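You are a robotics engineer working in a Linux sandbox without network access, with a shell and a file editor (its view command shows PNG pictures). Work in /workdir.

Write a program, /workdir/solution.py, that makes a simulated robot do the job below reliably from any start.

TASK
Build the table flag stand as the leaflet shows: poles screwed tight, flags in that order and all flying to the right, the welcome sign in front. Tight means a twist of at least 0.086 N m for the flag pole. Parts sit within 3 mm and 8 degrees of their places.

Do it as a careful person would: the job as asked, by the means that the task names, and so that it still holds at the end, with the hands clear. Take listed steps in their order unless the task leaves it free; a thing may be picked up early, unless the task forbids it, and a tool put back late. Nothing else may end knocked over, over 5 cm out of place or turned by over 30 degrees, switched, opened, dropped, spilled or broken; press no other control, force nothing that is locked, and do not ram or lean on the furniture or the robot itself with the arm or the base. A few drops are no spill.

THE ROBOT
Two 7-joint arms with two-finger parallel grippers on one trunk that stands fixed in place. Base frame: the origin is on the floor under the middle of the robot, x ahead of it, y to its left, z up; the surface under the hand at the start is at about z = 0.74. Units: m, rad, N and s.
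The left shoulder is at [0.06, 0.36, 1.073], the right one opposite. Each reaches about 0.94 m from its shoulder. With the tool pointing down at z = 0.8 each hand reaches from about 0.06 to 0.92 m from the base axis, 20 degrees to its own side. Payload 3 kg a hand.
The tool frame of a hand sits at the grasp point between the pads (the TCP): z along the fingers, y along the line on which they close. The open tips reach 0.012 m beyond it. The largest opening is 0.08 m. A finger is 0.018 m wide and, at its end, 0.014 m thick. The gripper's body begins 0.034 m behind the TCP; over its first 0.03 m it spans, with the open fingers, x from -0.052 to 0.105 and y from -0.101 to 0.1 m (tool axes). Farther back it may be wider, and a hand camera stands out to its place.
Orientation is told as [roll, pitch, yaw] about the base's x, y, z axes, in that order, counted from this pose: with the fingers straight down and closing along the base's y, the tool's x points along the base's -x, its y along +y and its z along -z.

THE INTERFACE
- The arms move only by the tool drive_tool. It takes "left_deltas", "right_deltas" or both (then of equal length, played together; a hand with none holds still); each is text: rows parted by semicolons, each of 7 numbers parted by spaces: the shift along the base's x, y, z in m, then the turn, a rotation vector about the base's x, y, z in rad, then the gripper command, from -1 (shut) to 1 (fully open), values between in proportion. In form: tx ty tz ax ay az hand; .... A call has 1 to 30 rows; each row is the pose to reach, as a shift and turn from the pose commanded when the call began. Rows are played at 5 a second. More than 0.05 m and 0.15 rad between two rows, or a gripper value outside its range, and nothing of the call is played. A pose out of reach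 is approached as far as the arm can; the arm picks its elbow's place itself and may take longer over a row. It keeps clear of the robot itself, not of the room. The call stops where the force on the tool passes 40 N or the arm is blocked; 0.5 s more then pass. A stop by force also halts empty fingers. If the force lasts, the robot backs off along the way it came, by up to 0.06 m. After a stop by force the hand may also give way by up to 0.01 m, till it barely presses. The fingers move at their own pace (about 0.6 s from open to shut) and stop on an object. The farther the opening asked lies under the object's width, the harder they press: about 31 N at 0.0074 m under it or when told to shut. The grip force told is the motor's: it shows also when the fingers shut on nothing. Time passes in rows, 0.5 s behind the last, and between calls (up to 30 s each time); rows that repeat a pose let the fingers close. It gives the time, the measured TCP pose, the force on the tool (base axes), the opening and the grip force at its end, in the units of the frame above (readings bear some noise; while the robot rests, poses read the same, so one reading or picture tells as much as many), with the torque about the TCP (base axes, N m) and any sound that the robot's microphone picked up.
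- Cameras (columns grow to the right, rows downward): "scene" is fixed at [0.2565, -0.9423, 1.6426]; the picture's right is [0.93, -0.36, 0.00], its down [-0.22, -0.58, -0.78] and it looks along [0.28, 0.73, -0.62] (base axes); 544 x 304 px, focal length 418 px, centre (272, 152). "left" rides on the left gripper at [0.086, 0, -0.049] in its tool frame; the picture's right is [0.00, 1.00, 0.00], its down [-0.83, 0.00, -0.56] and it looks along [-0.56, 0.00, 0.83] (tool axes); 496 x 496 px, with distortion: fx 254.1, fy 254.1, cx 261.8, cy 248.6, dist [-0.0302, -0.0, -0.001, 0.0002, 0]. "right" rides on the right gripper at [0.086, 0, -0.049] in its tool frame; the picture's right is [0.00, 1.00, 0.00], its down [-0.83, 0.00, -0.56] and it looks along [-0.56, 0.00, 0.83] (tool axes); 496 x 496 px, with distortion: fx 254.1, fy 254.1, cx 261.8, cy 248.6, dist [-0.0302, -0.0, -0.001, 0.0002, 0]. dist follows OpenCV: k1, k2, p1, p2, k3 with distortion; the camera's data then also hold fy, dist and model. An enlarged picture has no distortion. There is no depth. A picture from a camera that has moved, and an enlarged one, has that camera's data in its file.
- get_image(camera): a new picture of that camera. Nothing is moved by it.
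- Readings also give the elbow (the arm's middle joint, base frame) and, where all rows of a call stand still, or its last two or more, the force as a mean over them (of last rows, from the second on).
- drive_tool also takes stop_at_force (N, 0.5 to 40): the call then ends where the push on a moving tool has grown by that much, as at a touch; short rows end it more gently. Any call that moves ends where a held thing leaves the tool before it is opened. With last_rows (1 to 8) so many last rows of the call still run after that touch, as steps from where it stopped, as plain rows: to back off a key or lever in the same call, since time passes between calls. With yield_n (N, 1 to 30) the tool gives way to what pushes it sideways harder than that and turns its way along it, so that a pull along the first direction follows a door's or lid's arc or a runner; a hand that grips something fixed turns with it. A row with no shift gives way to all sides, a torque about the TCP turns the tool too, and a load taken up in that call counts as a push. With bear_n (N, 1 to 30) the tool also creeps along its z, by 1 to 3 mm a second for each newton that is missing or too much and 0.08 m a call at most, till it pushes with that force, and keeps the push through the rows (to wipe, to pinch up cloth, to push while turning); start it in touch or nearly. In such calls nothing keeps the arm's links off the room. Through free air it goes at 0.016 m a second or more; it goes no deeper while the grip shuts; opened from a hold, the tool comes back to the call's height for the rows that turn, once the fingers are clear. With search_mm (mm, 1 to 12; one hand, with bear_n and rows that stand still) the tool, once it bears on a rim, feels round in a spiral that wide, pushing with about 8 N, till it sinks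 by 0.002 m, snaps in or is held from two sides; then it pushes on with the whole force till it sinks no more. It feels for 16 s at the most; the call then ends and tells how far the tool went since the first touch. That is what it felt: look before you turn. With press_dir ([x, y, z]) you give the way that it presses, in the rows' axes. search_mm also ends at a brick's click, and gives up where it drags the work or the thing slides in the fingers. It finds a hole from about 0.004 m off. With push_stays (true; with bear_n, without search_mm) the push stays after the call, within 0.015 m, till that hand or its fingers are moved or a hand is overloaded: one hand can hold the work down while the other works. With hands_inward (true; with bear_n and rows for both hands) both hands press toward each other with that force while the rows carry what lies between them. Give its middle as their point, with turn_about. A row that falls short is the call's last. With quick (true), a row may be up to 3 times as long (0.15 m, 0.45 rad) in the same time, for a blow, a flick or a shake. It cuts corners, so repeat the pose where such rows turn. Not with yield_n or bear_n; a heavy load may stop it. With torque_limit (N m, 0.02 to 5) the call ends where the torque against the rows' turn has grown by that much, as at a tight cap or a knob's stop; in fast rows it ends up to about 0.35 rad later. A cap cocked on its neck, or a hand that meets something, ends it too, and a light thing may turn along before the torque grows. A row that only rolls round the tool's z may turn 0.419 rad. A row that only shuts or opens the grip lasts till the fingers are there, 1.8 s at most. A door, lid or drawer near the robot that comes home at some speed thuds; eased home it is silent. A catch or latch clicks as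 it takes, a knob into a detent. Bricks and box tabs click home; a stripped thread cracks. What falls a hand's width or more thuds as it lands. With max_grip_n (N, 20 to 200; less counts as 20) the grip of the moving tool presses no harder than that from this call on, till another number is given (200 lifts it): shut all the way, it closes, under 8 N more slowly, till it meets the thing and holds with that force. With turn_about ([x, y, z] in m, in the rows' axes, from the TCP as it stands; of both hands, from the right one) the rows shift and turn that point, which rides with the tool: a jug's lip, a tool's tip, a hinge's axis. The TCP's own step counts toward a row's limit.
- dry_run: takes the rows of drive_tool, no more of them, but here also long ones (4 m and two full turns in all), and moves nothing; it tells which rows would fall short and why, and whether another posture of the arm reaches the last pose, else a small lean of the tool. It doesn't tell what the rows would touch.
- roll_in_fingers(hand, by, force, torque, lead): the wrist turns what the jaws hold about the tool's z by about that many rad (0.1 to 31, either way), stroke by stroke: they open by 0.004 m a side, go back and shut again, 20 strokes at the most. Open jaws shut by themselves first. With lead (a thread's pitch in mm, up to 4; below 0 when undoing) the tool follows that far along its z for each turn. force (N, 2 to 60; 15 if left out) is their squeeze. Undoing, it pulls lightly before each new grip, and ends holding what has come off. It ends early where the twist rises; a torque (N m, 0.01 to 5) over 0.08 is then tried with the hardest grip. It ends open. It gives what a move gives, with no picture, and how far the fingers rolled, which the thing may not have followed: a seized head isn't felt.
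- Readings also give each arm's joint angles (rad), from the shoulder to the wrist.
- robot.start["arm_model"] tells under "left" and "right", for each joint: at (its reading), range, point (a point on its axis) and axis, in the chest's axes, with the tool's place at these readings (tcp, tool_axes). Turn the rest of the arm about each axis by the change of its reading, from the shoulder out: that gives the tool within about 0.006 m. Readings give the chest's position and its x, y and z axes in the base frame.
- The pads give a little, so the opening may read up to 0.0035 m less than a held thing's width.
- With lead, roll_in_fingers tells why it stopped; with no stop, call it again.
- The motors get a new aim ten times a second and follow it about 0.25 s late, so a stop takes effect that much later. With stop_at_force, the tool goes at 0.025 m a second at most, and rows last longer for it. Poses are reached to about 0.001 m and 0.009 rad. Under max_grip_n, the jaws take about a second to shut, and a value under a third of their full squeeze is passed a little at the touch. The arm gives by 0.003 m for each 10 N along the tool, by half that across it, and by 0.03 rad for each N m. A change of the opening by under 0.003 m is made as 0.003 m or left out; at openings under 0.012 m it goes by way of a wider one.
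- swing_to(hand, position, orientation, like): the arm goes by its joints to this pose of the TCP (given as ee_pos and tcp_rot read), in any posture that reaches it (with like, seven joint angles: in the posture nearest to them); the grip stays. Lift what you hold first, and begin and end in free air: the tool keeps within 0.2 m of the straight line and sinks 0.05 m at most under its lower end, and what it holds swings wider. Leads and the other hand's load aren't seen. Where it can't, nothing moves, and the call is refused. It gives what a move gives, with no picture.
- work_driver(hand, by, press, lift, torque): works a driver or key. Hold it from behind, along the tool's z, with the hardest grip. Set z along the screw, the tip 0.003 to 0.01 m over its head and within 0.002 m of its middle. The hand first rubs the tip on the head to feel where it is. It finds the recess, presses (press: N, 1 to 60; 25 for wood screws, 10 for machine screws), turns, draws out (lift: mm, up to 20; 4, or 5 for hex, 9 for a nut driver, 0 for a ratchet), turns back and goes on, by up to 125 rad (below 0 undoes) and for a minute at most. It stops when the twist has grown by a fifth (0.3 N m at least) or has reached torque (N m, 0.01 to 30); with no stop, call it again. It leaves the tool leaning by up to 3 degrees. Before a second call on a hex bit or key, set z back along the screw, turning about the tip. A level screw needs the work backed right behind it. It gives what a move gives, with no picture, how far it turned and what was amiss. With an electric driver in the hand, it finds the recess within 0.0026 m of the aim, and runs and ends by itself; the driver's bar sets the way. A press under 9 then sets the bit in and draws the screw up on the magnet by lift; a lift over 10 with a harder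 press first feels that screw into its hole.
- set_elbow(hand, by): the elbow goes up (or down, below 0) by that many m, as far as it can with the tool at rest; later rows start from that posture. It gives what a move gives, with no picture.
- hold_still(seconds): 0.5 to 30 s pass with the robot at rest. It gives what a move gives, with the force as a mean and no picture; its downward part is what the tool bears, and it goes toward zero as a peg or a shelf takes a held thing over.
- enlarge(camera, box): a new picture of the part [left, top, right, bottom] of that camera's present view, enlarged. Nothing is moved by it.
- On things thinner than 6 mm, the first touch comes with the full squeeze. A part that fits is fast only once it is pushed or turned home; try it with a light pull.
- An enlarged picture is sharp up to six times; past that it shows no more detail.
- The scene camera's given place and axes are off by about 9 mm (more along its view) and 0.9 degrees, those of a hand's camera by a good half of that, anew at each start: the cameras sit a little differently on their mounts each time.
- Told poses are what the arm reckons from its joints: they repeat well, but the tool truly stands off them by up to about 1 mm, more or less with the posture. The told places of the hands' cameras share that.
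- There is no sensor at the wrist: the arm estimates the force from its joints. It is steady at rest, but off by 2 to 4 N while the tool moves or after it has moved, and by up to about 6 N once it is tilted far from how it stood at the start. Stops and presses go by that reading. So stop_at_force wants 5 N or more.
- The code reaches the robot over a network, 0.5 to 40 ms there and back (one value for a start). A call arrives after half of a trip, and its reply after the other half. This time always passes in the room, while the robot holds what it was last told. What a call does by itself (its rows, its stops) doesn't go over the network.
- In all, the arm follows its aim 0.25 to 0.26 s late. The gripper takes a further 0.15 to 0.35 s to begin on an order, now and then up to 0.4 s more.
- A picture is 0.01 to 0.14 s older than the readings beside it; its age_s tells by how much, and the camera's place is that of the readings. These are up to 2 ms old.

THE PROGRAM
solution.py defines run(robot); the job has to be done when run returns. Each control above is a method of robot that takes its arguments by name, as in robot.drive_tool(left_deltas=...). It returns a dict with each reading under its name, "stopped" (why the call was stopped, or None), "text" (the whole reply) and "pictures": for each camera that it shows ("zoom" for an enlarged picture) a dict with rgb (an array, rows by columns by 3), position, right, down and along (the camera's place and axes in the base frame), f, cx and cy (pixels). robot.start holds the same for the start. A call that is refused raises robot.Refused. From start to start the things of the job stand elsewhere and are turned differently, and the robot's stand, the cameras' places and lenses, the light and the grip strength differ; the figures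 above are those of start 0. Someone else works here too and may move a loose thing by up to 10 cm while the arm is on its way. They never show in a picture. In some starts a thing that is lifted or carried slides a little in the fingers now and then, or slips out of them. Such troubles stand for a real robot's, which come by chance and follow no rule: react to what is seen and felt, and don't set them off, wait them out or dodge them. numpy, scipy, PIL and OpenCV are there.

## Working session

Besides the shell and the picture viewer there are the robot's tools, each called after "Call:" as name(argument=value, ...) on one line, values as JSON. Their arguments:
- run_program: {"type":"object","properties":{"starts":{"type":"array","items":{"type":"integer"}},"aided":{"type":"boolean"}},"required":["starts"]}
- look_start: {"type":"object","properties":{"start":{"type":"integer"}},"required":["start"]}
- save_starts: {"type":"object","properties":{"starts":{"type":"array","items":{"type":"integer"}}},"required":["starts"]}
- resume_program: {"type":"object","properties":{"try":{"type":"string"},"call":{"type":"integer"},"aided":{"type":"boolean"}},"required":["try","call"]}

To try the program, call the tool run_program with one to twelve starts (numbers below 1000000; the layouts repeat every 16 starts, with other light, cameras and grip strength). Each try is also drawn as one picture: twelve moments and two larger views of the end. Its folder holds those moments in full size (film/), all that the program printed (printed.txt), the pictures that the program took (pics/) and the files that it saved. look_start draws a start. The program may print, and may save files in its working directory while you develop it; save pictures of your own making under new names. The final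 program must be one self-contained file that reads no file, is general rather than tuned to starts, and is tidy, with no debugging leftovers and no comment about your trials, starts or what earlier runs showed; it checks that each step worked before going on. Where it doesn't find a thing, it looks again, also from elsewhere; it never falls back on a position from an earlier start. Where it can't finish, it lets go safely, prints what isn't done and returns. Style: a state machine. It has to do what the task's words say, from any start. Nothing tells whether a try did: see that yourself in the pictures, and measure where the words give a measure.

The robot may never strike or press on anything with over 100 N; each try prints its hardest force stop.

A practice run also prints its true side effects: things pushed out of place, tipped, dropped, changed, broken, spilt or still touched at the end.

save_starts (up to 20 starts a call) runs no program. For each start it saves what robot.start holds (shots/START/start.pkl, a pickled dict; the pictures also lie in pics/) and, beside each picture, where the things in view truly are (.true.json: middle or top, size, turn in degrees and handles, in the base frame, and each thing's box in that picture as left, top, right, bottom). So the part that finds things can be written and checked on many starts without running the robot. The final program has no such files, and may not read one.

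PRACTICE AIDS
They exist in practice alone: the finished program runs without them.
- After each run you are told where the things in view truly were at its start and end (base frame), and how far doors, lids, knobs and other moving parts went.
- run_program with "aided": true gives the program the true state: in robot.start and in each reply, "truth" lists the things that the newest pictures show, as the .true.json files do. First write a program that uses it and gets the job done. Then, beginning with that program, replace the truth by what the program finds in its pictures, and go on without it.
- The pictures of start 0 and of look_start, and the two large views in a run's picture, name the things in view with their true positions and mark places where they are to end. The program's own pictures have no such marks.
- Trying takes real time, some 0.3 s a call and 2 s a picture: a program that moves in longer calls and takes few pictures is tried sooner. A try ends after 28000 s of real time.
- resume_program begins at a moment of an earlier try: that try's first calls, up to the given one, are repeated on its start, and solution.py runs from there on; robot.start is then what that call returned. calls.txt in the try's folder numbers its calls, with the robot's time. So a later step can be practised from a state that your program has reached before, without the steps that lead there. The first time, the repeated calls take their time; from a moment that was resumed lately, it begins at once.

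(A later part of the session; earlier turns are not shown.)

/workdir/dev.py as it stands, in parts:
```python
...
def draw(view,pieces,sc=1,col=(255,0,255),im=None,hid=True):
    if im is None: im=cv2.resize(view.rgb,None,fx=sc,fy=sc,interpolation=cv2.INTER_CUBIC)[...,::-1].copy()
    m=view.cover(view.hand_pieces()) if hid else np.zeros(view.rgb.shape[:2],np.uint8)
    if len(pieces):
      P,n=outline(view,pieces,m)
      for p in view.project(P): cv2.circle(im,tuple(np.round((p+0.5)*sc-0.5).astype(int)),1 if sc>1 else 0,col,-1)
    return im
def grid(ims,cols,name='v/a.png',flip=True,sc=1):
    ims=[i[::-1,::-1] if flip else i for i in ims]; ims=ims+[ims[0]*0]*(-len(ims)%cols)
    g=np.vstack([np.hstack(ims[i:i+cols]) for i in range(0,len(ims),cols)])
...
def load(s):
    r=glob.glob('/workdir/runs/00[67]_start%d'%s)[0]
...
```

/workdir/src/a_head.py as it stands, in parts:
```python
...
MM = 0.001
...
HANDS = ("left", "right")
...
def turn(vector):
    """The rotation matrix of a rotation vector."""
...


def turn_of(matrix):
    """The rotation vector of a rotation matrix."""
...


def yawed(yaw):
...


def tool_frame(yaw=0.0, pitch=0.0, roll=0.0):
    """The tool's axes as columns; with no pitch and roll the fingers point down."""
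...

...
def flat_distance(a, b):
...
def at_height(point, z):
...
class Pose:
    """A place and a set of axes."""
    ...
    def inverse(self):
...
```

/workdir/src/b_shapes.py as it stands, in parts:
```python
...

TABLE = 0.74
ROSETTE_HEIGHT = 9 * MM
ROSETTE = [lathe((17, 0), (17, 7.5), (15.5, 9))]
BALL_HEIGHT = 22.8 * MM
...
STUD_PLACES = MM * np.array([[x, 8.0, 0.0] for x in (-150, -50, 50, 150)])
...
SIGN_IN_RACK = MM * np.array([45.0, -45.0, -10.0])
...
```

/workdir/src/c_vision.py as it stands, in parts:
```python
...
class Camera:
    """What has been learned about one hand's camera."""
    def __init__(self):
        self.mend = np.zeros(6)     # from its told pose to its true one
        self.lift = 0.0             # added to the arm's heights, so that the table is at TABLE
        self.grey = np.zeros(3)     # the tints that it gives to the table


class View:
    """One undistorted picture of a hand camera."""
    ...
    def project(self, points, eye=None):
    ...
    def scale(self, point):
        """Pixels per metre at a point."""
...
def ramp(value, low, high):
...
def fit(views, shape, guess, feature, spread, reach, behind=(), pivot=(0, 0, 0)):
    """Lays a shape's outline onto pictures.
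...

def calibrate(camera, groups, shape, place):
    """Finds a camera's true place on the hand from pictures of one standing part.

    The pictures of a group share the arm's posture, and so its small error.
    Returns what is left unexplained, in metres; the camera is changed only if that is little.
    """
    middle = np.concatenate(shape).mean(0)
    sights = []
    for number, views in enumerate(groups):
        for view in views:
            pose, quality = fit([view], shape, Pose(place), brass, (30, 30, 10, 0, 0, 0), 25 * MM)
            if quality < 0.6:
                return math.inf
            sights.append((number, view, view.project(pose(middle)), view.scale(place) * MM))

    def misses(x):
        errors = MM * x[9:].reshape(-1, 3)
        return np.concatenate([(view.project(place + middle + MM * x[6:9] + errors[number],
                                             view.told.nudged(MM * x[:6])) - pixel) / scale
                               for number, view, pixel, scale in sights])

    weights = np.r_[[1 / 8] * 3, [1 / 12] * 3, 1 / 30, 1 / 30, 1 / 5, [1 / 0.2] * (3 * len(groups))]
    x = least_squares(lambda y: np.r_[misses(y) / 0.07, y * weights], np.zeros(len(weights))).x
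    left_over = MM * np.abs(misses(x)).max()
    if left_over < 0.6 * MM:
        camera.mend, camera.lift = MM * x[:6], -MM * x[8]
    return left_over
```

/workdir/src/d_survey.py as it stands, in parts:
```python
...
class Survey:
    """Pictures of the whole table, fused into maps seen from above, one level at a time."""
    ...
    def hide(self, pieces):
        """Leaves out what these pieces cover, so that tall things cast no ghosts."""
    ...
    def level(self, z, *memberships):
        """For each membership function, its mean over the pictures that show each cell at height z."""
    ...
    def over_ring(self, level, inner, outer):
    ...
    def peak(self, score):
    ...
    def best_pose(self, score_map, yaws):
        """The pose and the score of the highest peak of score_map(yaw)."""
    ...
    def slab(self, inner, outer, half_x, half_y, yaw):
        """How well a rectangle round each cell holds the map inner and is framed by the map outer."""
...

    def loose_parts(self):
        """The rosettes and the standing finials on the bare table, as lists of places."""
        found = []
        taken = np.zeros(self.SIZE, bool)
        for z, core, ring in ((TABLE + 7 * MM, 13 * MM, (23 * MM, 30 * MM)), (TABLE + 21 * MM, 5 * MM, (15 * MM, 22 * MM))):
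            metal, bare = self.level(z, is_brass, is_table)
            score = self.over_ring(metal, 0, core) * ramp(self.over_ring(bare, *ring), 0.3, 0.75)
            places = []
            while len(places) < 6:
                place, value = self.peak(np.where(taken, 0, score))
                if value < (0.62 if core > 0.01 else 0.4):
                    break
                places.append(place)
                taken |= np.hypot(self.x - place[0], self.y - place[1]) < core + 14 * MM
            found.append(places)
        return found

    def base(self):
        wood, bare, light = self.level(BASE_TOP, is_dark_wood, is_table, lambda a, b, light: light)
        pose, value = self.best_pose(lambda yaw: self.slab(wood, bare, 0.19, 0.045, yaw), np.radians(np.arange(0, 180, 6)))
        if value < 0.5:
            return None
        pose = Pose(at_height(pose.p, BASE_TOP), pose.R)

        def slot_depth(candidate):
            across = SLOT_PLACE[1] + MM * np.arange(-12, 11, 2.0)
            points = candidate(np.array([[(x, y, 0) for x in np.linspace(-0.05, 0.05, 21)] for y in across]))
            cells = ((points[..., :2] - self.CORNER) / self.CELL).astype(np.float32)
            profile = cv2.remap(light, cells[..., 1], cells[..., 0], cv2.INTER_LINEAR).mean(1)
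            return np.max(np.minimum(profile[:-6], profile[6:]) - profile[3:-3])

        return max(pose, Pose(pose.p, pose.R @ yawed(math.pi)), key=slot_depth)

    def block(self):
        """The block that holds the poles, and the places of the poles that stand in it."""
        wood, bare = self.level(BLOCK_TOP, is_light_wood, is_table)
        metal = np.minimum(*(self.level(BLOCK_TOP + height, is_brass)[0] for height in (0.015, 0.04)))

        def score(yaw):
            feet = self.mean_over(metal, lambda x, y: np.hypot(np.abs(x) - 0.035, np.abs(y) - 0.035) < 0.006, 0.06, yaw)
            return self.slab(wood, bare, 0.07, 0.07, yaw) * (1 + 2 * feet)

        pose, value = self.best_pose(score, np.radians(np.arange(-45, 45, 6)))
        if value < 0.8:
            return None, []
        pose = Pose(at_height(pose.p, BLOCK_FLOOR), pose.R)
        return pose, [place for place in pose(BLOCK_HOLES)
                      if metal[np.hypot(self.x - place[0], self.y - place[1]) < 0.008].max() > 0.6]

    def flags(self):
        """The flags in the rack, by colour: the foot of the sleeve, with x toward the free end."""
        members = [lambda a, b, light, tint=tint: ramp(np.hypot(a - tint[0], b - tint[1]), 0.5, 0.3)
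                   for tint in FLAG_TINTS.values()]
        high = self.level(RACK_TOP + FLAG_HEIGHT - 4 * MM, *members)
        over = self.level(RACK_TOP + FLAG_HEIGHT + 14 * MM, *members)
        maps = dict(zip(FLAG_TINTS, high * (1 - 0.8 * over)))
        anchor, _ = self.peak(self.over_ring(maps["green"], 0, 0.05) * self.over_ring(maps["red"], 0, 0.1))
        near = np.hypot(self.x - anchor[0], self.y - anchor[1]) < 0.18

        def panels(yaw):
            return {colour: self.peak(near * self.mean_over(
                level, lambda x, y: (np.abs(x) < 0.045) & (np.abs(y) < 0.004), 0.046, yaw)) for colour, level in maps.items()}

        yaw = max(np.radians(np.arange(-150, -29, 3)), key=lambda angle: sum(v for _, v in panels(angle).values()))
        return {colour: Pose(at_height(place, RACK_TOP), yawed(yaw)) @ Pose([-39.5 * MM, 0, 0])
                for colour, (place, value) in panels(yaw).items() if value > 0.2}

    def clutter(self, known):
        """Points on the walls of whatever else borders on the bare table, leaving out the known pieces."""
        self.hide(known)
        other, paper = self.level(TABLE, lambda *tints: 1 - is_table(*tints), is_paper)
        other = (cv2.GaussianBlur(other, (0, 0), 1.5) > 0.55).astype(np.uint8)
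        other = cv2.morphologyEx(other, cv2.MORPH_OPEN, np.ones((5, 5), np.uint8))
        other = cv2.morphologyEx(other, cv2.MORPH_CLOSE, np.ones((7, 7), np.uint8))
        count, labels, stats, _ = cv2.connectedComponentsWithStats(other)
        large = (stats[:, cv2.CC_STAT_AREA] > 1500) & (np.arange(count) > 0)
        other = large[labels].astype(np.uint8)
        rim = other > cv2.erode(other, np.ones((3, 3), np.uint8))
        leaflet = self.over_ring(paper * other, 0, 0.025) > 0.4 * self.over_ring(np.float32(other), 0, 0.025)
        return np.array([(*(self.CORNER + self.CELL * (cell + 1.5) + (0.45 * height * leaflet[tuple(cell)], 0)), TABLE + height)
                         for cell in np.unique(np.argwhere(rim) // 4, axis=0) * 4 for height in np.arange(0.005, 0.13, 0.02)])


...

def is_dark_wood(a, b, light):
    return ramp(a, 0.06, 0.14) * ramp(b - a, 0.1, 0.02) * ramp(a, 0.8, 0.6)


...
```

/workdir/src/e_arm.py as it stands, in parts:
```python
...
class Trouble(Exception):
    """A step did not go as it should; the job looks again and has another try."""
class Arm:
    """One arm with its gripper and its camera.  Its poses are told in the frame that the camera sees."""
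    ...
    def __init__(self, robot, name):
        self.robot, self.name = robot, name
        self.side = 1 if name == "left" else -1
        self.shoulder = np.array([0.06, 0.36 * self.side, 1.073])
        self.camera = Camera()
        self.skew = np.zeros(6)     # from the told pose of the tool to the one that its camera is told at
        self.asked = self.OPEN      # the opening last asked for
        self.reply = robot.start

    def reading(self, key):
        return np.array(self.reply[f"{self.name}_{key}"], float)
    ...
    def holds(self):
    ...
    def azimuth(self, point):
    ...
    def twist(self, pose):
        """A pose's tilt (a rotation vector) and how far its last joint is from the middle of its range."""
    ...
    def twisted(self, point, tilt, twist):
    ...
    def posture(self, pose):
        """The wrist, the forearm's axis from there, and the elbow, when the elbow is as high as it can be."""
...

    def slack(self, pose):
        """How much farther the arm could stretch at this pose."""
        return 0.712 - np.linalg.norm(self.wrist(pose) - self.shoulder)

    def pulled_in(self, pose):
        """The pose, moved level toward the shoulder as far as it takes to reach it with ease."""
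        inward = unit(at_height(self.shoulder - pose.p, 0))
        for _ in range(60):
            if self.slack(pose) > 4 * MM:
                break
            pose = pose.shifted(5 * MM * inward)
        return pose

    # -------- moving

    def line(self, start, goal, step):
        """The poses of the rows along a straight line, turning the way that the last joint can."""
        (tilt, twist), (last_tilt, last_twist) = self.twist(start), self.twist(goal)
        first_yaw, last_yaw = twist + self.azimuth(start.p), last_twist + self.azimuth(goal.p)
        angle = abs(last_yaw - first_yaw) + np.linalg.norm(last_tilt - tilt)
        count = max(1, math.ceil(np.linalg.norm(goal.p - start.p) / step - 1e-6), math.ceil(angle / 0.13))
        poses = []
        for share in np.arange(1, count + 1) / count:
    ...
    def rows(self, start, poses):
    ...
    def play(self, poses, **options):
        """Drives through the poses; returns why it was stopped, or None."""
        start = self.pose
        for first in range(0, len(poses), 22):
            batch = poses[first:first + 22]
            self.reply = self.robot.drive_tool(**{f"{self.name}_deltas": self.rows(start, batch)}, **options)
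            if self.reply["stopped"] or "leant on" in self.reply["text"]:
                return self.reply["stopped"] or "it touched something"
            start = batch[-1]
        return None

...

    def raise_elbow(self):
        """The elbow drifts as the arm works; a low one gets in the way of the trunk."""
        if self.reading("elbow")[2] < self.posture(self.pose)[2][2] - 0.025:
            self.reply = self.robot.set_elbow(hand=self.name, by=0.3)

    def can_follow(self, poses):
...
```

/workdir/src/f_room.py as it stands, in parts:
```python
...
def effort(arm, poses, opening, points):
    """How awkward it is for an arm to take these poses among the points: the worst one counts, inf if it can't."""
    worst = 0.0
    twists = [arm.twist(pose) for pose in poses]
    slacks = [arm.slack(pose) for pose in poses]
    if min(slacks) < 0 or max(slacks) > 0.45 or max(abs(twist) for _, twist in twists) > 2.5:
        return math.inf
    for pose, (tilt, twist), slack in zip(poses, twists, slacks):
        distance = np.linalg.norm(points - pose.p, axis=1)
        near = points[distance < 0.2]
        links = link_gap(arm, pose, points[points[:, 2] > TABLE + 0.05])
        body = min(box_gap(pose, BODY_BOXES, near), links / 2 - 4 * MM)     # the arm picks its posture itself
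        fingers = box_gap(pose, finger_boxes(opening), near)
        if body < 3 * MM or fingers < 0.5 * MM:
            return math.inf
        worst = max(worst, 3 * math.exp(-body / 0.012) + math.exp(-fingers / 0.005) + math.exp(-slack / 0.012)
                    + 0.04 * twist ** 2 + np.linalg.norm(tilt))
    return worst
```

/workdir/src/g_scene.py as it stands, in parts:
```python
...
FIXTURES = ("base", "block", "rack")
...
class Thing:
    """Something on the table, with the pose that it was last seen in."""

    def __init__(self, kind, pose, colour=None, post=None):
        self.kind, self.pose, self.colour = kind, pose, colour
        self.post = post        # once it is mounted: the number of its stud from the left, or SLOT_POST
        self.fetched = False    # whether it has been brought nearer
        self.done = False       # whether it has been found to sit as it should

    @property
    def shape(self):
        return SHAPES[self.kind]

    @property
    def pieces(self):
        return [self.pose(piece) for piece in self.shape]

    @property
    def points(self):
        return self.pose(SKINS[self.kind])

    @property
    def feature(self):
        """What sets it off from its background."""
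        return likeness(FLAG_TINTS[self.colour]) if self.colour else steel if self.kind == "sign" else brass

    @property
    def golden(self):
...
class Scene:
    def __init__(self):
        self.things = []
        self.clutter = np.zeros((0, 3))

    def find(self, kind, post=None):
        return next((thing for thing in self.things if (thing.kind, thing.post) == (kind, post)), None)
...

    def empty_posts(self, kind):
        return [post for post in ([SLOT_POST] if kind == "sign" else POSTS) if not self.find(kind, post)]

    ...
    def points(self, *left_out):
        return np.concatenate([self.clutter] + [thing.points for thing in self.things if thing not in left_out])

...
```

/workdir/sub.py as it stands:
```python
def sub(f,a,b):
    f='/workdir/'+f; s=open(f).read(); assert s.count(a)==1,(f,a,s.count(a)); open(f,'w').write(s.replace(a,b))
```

```bash
cd /workdir && cat > t25.py <<'E'
from dev import *
M=pickle.load(open('shots/4/start.pkl','rb'))['arm_model']
def fk(name,q):
    m=M[name]; T=Pose([0,0,1.073])
    for ax,pt,at,x in zip(m['axis'],m['point'],m['at'],q):
        R=turn(np.array(ax)*(x-at)); pt=np.array(pt); T=T@Pose(pt-R@pt,R)
    return T@Pose(m['tcp'],np.array(m['tool_axes']).T)
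class R0: start={}
def joints(self,pose):
    wrist,forearm,elbow=self.posture(pose); heading=self.azimuth(wrist); ahead=np.array([math.cos(heading),math.sin(heading),0])
    lean=math.atan2((elbow-self.shoulder)@ahead,elbow[2]-self.shoulder[2])-0.255; slope=math.atan2(forearm[2],-forearm@ahead)
    return np.array([-self.side*heading,lean,0,math.pi/2+slope-lean,0,math.pi/2-slope,self.side*self.twist(pose)[1]-math.pi/4])
rng=np.random.default_rng(0)
for h in HANDS:
    a=Arm(R0,h); W=[]
    for k in range(400):
        P=[a.pulled_in(Pose([rng.uniform(.34,.8),a.side*rng.uniform(-.2,.58),rng.choice([1.06,1.06,1.17])],tool_frame(rng.uniform(-1.5,1.5)))) for _ in range(2)]
        Q=[joints(a,p) for p in P]; e=fk(h,Q[0])
        path=np.array([fk(h,Q[0]+s*(Q[1]-Q[0])).p for s in np.linspace(0,1,11)])
        W.append((np.linalg.norm(e.p-P[0].p),np.linalg.norm(turn_of(e.R@P[0].R.T)),min(p.p[2] for p in P)-path[:,2].min(),(path[:,1]*a.side).max()-max(p.p[1]*a.side for p in P),path[:,0].max()-max(p.p[0] for p in P)))
    print(h,np.max(W,0)*1000,np.median(W,0)*1000)
E
python t25.py
```

```text
left [  0.74   0.22   0.56  13.42 139.56] [ 0.59  0.13  0.48 -0.05 -0.28]
right [  0.61   0.14   0.51   8.65 130.79] [ 0.55  0.12  0.44 -0.01 -0.25]
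```

```bash
cd /workdir && grep -h "left the tool" runs/034_start*/printed.txt | cut -c1-260 | head -8; cp -r src src_bak1; python - <<'E'
from sub import sub
# ---- arm
sub('src/e_arm.py','''        self.asked = self.OPEN      # the opening last asked for
''','''        self.asked = self.OPEN      # the opening last asked for
        self.loaded = False         # whether a part should be in the fingers
        self.shunned = []           # poses at which something has gone wrong
''')
sub('src/e_arm.py','''    def slack(self, pose):''','''    def joints(self, pose):
        """The joint angles that give an upright pose, with the elbow as high as it can be."""
        wrist, forearm, elbow = self.posture(pose)
        heading = self.azimuth(wrist)
        ahead = yawed(heading)[:, 0]
        lean = math.atan2((elbow - self.shoulder) @ ahead, elbow[2] - self.shoulder[2]) - 0.255
        slope = math.atan2(forearm[2], -forearm @ ahead)
        return [-self.side * heading, lean, 0.0, math.pi / 2 + slope - lean, 0.0, math.pi / 2 - slope,
                self.side * self.twist(pose)[1] - math.pi / 4]

    def slack(self, pose):''')
sub('src/e_arm.py','''    # -------- moving
''','''    def upright(self, pose):
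        return self.pulled_in(self.twisted(pose.p, np.zeros(3), self.twist(pose)[1]))

    # -------- moving

    def call(self, control, **arguments):
        """Uses one of the robot's controls; returns why it was stopped, or None."""
        self.reply = control(**arguments)
        stop = self.reply["stopped"] or ("it touched something" if "leant on" in self.reply["text"] else None)
        if self.loaded and (not self.holds() or "left the tool" in (stop or "")):
            raise Trouble(f"the part has slipped out of the {self.name} hand")
        return stop
''')
sub('src/e_arm.py','''            self.reply = self.robot.drive_tool(**{f"{self.name}_deltas": self.rows(start, batch)}, **options)
            if self.reply["stopped"] or "leant on" in self.reply["text"]:
                return self.reply["stopped"] or "it touched something"
''','''            stop = self.call(self.robot.drive_tool, **{f"{self.name}_deltas": self.rows(start, batch)}, **options)
            if stop:
                return stop
''')
sub('src/e_arm.py','''    def raise_elbow(self):
        """The elbow drifts as the arm works; a low one gets in the way of the trunk."""
        if self.reading("elbow")[2] < self.posture(self.pose)[2][2] - 0.025:
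            self.reply = self.robot.set_elbow(hand=self.name, by=0.3)
''','''    def swing_to(self, goal):
        """Goes by the joints to an upright pose in free air.  This also undoes the drift of the elbow."""
        stop = self.call(self.robot.swing_to, hand=self.name, position=goal.p.tolist(),
                         orientation=[0.0, 0.0, goal.yaw], like=self.joints(goal))
        if stop:
            raise Trouble(f"the {self.name} arm did not arrive ({stop})")
''')
# ---- effort
sub('src/f_room.py','''    return worst
''','''    return worst + sum(1.5 for pose in arm.shunned if flat_distance(pose.p, poses[0].p) < 0.07
                       and np.linalg.norm(turn_of(pose.R.T @ poses[0].R)) < 0.45)
''')
# ---- calibration
sub('src/c_vision.py','''def calibrate(camera, groups, shape, place):''','''def calibrate(camera, groups, shape, place, screens):''')
sub('src/c_vision.py','''    Returns what is left unexplained, in metres; the camera is changed only if that is little.
''','''    Returns whether the pictures agree with each other; the camera is changed only if they do.
''')
sub('src/c_vision.py','''25 * MM)
            if quality < 0.6:
                return math.inf
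            sights.append((number, view, view.project(pose(middle)), view.scale(place) * MM))
''','''25 * MM, screens)
            if quality > 0.7:
                sights.append((number, view, view.project(pose(middle)), view.scale(place) * MM))
    if len(sights) < sum(map(len, groups)) - 1:
        return False
''')
sub('src/c_vision.py','''    left_over = MM * np.abs(misses(x)).max()
    if left_over < 0.6 * MM:
        camera.mend, camera.lift = MM * x[:6], -MM * x[8]
    return left_over
''','''    camera.calibrated = np.abs(misses(x)).max() < 0.6
    if camera.calibrated:
        camera.mend, camera.lift = MM * x[:6], -MM * x[8]
    return camera.calibrated
''')
sub('src/c_vision.py','''        self.grey = np.zeros(3)     # the tints that it gives to the table
''','''        self.grey = np.zeros(3)     # the tints that it gives to the table
        self.calibrated = False
''')
E
cat > t24.py <<'E'
from dev import *
import json
d=pickle.load(open('runs/034_start8/job_070.pkl','rb')); c=Camera(); c.grey=d['arms'][0]['camera']['grey']
ims=[]
for f in sorted(glob.glob('runs/034_start8/pics/*_zoom.json'))[9:11]:
    p=json.load(open(f)); p['rgb']=cv2.imread(f[:-4]+'png')[...,::-1].copy(); v=View(p,c)
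    pose,q=fit([v],ROSETTE,Pose([0.476,-0.007,TABLE]),brass,(30,30,10,0,0,0),25*MM); print(f[-14:],q,pose.p*1000)
    ims.append(draw(v,[pose(x) for x in ROSETTE]))
grid(ims,2,sc=0.8)
E
python t24.py
```

```text
  #102 drive l n6  p[598.3, -0.9, 816.1] F[-1.1, -1.4, -0.8] T[0.15, 0.09, 0.15] op0.0 g24 stopped in row 4 (left hand): the held thing left the tool;  
!! 102 FIT: the left arm did not arrive (stopped in row 4 (left hand): the held thing left the tool; the commanded pose is now the measured one) ['slide_on', 'thread_on', 'line_up', 'follow']
   text:  0.0 | right_joint angles: [-0.15, -0.379, -0.497, 2.398, -0.208, 1.084, -0.525] | right_elbow: [0.005, -0.392, 1.3929] | left joints allow a turn about the tool's z of: [3.84, -2.967] | chest position: [0.0001, 0.0002, 1.0731] | chest axes: [[1.0, 0.
SUM 105 1 ["102 FIT rosette: the left arm did not arrive (stopped in row 4 (left hand): the held thing left the tool; the commanded pose is now the measured one) ['thread_on', 'line_up', 'follow']"]
  #134 drive l n5  p[746.9, 234.3, 783.9] F[1.5, -0.7, -1.2] T[0.21, 0.32, -0.14] op7.1 g0 stopped in row 5 (left hand): the held thing left the tool;  
!! 134 TAKE: the left arm did not arrive (stopped in row 5 (left hand): the held thing left the tool; the commanded pose is now the measured one) ['take', 'move', 'follow']
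   text: right_grasp_force: 0.0 | right_joint angles: [0.525, -0.742, -1.044, 2.356, -0.66, 1.283, -0.155] | right_elbow: [-0.0632, -0.5129, 1.334] | left joints allow a turn about the tool's z of: [1.396, -5.236] | chest position: [-0.0, 0.0, 1.073] | chest a
SUM 137 3 ["134 TAKE rosette: the left arm did not arrive (stopped in row 5 (left hand): the held thing left the tool; the commanded pose is now the measured one) ['take', 'move', 'follow']"]
/033_zoom.json 0.5575757575757576 [469.98 -15.45 723.29]
/037_zoom.json 0.6467065868263473 [482.89  -7.95 724.32]
```

View /workdir/v/a.png

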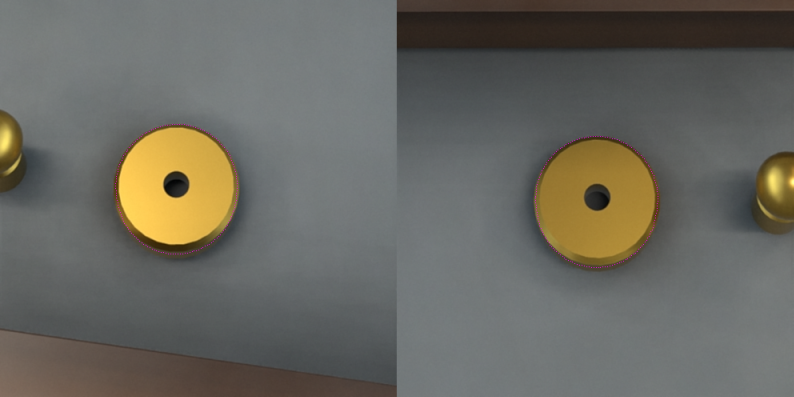

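```bash
cd /workdir && python - <<'E'
from sub import sub
# ---- survey
s=open('src/d_survey.py').read()
a=s.index('    def loose_parts(self):'); b=s.index('    def base(self):')
s=s[:a]+'''    def within(self, place, radius):
        return np.hypot(self.x - place[0], self.y - place[1]) < radius

    def floors(self, fixtures):
        """The levels that a part can rest on, each with the mask of its cells."""
        floors, bare = [], np.ones(self.SIZE, bool)
        for fixture in fixtures:
            inside = fixture.covers(np.dstack([self.x, self.y, np.zeros(self.SIZE)]))
            floors.append((fixture.top, inside))
            bare &= ~inside
        return [(TABLE, bare)] + floors

    def loose_parts(self, fixtures):
        """The places of the rosettes and of the standing finials, each list with the clearest first."""
        found = []
        taken = np.zeros(self.SIZE, bool)
        for height, core, ring, least in ((7 * MM, 13 * MM, (23 * MM, 30 * MM), 0.62), (21 * MM, 5 * MM, (15 * MM, 22 * MM), 0.4)):
            score, floor = np.zeros(self.SIZE), np.zeros(self.SIZE)
            for z, inside in self.floors(fixtures):
                metal, bare = self.level(z + height, is_brass, is_table)
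                if z > TABLE:
                    metal, bare = self.level(z + height, is_bright_brass, lambda *tints: 1 - is_bright_brass(*tints))
                score += inside * self.over_ring(metal, 0, core) * ramp(self.over_ring(bare, *ring), 0.3, 0.75)
                floor[inside] = z
            places = []
            while len(places) < len(STUD_PLACES):
                place, value = self.peak(np.where(taken, 0, score))
                if value < least:
                    break
                places.append(at_height(place, floor[self.within(place, MM)][0]))
                taken |= self.within(place, core + 14 * MM)
            found.append(places)
        return found

    def moved(self, fixture):
        """The new pose of a base, block or rack if it has been moved, else None."""
        corners = fixture.shape[0]
        middle, half = fixture.pose @ Pose(corners.mean(0)), np.ptp(corners, axis=0) / 2
        wood, bare = self.level(fixture.top, is_dark_wood if fixture.kind == "base" else is_light_wood, is_table)

        def score(yaw, radius=0.13):
            return self.within(middle.p, radius) * self.slab(wood, bare, half[0], half[1], yaw)

        pose, value = self.best_pose(score, middle.yaw + np.radians(np.arange(-36, 37, 6)))
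        if value < 1.08 * score(middle.yaw, 4 * MM).max() + 0.02:
            return None
        return Pose(at_height(pose.p, middle.p[2]), pose.R) @ Pose(-corners.mean(0))

'''+s[b:]
s=s.replace('''                      if metal[np.hypot(self.x - place[0], self.y - place[1]) < 0.008].max() > 0.6]''','''                      if metal[self.within(place, 0.008)].max() > 0.6]''')
s=s.replace('''        near = np.hypot(self.x - anchor[0], self.y - anchor[1]) < 0.18
''','''        near = self.within(anchor, 0.18)
''')
s=s.replace('''    def clutter(self, known):''','''    def wall(self):
        """Points on the wall that runs along the table's left edge; the right edge is the one that shows well."""
        bare = self.level(TABLE, is_table)[0][(self.x[:, 0] > 0.35) & (self.x[:, 0] < 0.6)].mean(0)
        y = self.y[0, np.argmax(bare > 0.5)] + TABLE_WIDTH
        return np.array([(x, y, z) for x in np.arange(0.2, 1.0, 0.025) for z in np.arange(TABLE, 1.4, 0.025)])

    def clutter(self, known):''')
s=s.replace('''def is_dark_wood(''','''def is_bright_brass(a, b, light):
    """Brass, as against light wood."""
    return ramp(b, 0.5, 0.75) * ramp(np.abs(a - 0.2), 0.5, 0.35)


def is_dark_wood(''')
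open('src/d_survey.py','w').write(s)
sub('src/b_shapes.py','TABLE = 0.74\n','TABLE = 0.74\nTABLE_WIDTH = 1.25\n')
# ---- scene
sub('src/g_scene.py','''        self.done = False       # whether it has been found to sit as it should
''','''        self.done = False       # whether it has been found to sit as it should
        self.doubts = 0         # how often in a row it has been missed at its pose
''')
sub('src/g_scene.py','''    @property
    def feature(self):''','''    @property
    def top(self):
        return max(piece[:, 2].max() for piece in self.pieces)

    def covers(self, points):
        """Whether points lie over a fixture."""
        own = self.pose.inverse()(points)[..., :2]
        return np.all((own > self.shape[0].min(0)[:2]) & (own < self.shape[0].max(0)[:2]), axis=-1)

    @property
    def feature(self):''')
sub('src/g_scene.py','''    def empty_posts(self, kind):''','''    def move_fixture(self, fixture, pose):
        """Moves a base, block or rack with all that stands on it."""
        shift = pose @ fixture.pose.inverse()
        for thing in [thing for thing in self.things if thing.kind not in FIXTURES and fixture.covers(thing.pose.p)] + [fixture]:
            thing.pose, thing.doubts = shift @ thing.pose, 0

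    def empty_posts(self, kind):''')
sub('src/g_scene.py','''        self.clutter = np.zeros((0, 3))
''','''        self.clutter = np.zeros((0, 3))
        self.wall = np.zeros((0, 3))
''')
sub('src/g_scene.py','np.concatenate([self.clutter] + [','np.concatenate([self.clutter, self.wall] + [')
E
cat > t26.py <<'E'
from dev import *
import json
for s in (0,1,2,3,4,5,6,8,9,10,12,13,14,15):
    C,log,views=load(s); S=Survey(views); t0=time.time()
    class R0: start={}
    base=S.base(); block,poles=S.block(); flags=S.flags()
    F=[Thing('base',base),Thing('block',block),Thing('rack',flags['green'])]
    S.hide([p for x in poles for p in Thing('pole',Pose(x)).pieces]+[p for x in flags.values() for p in Thing('flag',x).pieces]+Thing('sign',flags['green']@Pose(SIGN_IN_RACK)).pieces)
    out=[]
    for f in F:
        corners=f.shape[0]; mid=f.pose@Pose(corners.mean(0)); half=np.ptp(corners,axis=0)/2
        wood,bare=S.level(f.top,is_dark_wood if f.kind=='base' else is_light_wood,is_table)
        sc=lambda yaw,r=0.13:S.within(mid.p,r)*S.slab(wood,bare,half[0],half[1],yaw)
        p,v=S.best_pose(sc,mid.yaw+np.radians(np.arange(-36,37,6))); d=mid.inverse()@p
        out.append('%s %.2f/%.2f (%.0f,%.0f,%.0f)'%(f.kind,v,sc(mid.yaw,0.004).max(),*d.p[:2]*1000,math.degrees(d.yaw)))
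    L=S.loose_parts(F)
    print(s,'wall %.3f'%S.wall()[0,1],*out,[len(x) for x in L],[p for x in L for p in x if p[2]>TABLE],'%.0fs'%(time.time()-t0),flush=True)
E
python t26.py
```

```text
0 wall 0.778 base 1.01/1.01 (0,0,0) block 0.76/0.76 (-2,-1,-0) rack 0.32/0.32 (1,1,1) [4, 4] [] 8s
1 wall 0.778 base 1.01/1.01 (0,0,0) block 0.62/0.62 (0,0,-0) rack 0.40/0.39 (-1,0,1) [4, 4] [] 8s
2 wall 0.677 base 0.95/0.95 (0,0,0) block 0.80/0.80 (2,-3,-2) rack 0.62/0.61 (1,1,2) [4, 4] [] 7s
3 wall 0.675 base 1.01/1.01 (0,0,0) block 0.73/0.72 (0,0,1) rack 0.42/0.41 (5,0,-2) [4, 4] [] 7s
4 wall 0.825 base 1.01/1.01 (0,0,0) block 0.69/0.68 (-5,-2,1) rack 0.41/0.41 (2,5,-1) [4, 4] [] 7s
5 wall 0.828 base 1.02/1.02 (0,0,-0) block 0.73/0.73 (0,0,-0) rack 0.48/0.48 (1,2,-0) [4, 4] [] 7s
6 wall 0.828 base 0.98/0.98 (0,0,0) block 0.80/0.80 (0,-2,1) rack 0.38/0.37 (-1,0,1) [4, 4] [] 7s
8 wall 0.728 base 1.02/1.02 (0,0,0) block 0.88/0.88 (2,-2,-0) rack 0.43/0.41 (5,0,-2) [4, 4] [] 7s
9 wall 0.718 base 0.91/0.91 (0,0,0) block 0.76/0.76 (-0,-2,0) rack 0.45/0.45 (2,2,1) [4, 4] [] 8s
10 wall 0.628 base 1.11/1.11 (0,0,0) block 0.70/0.70 (-2,-0,-0) rack 0.42/0.41 (2,0,-2) [4, 4] [] 8s
12 wall 0.825 base 1.04/1.04 (0,0,-0) block 0.70/0.70 (0,0,-0) rack 0.43/0.43 (2,0,1) [4, 4] [] 7s
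13 wall 0.875 base 1.01/1.01 (0,0,0) block 0.71/0.71 (-0,-2,-1) rack 0.46/0.46 (3,0,2) [4, 4] [] 7s
14 wall 0.775 base 1.02/1.02 (0,0,0) block 0.77/0.77 (-0,-2,1) rack 0.53/0.52 (2,0,-1) [4, 4] [] 8s
15 wall 0.578 base 1.02/1.02 (0,0,0) block 0.80/0.80 (0,0,-1) rack 0.41/0.39 (-1,0,3) [4, 4] [] 8s
```

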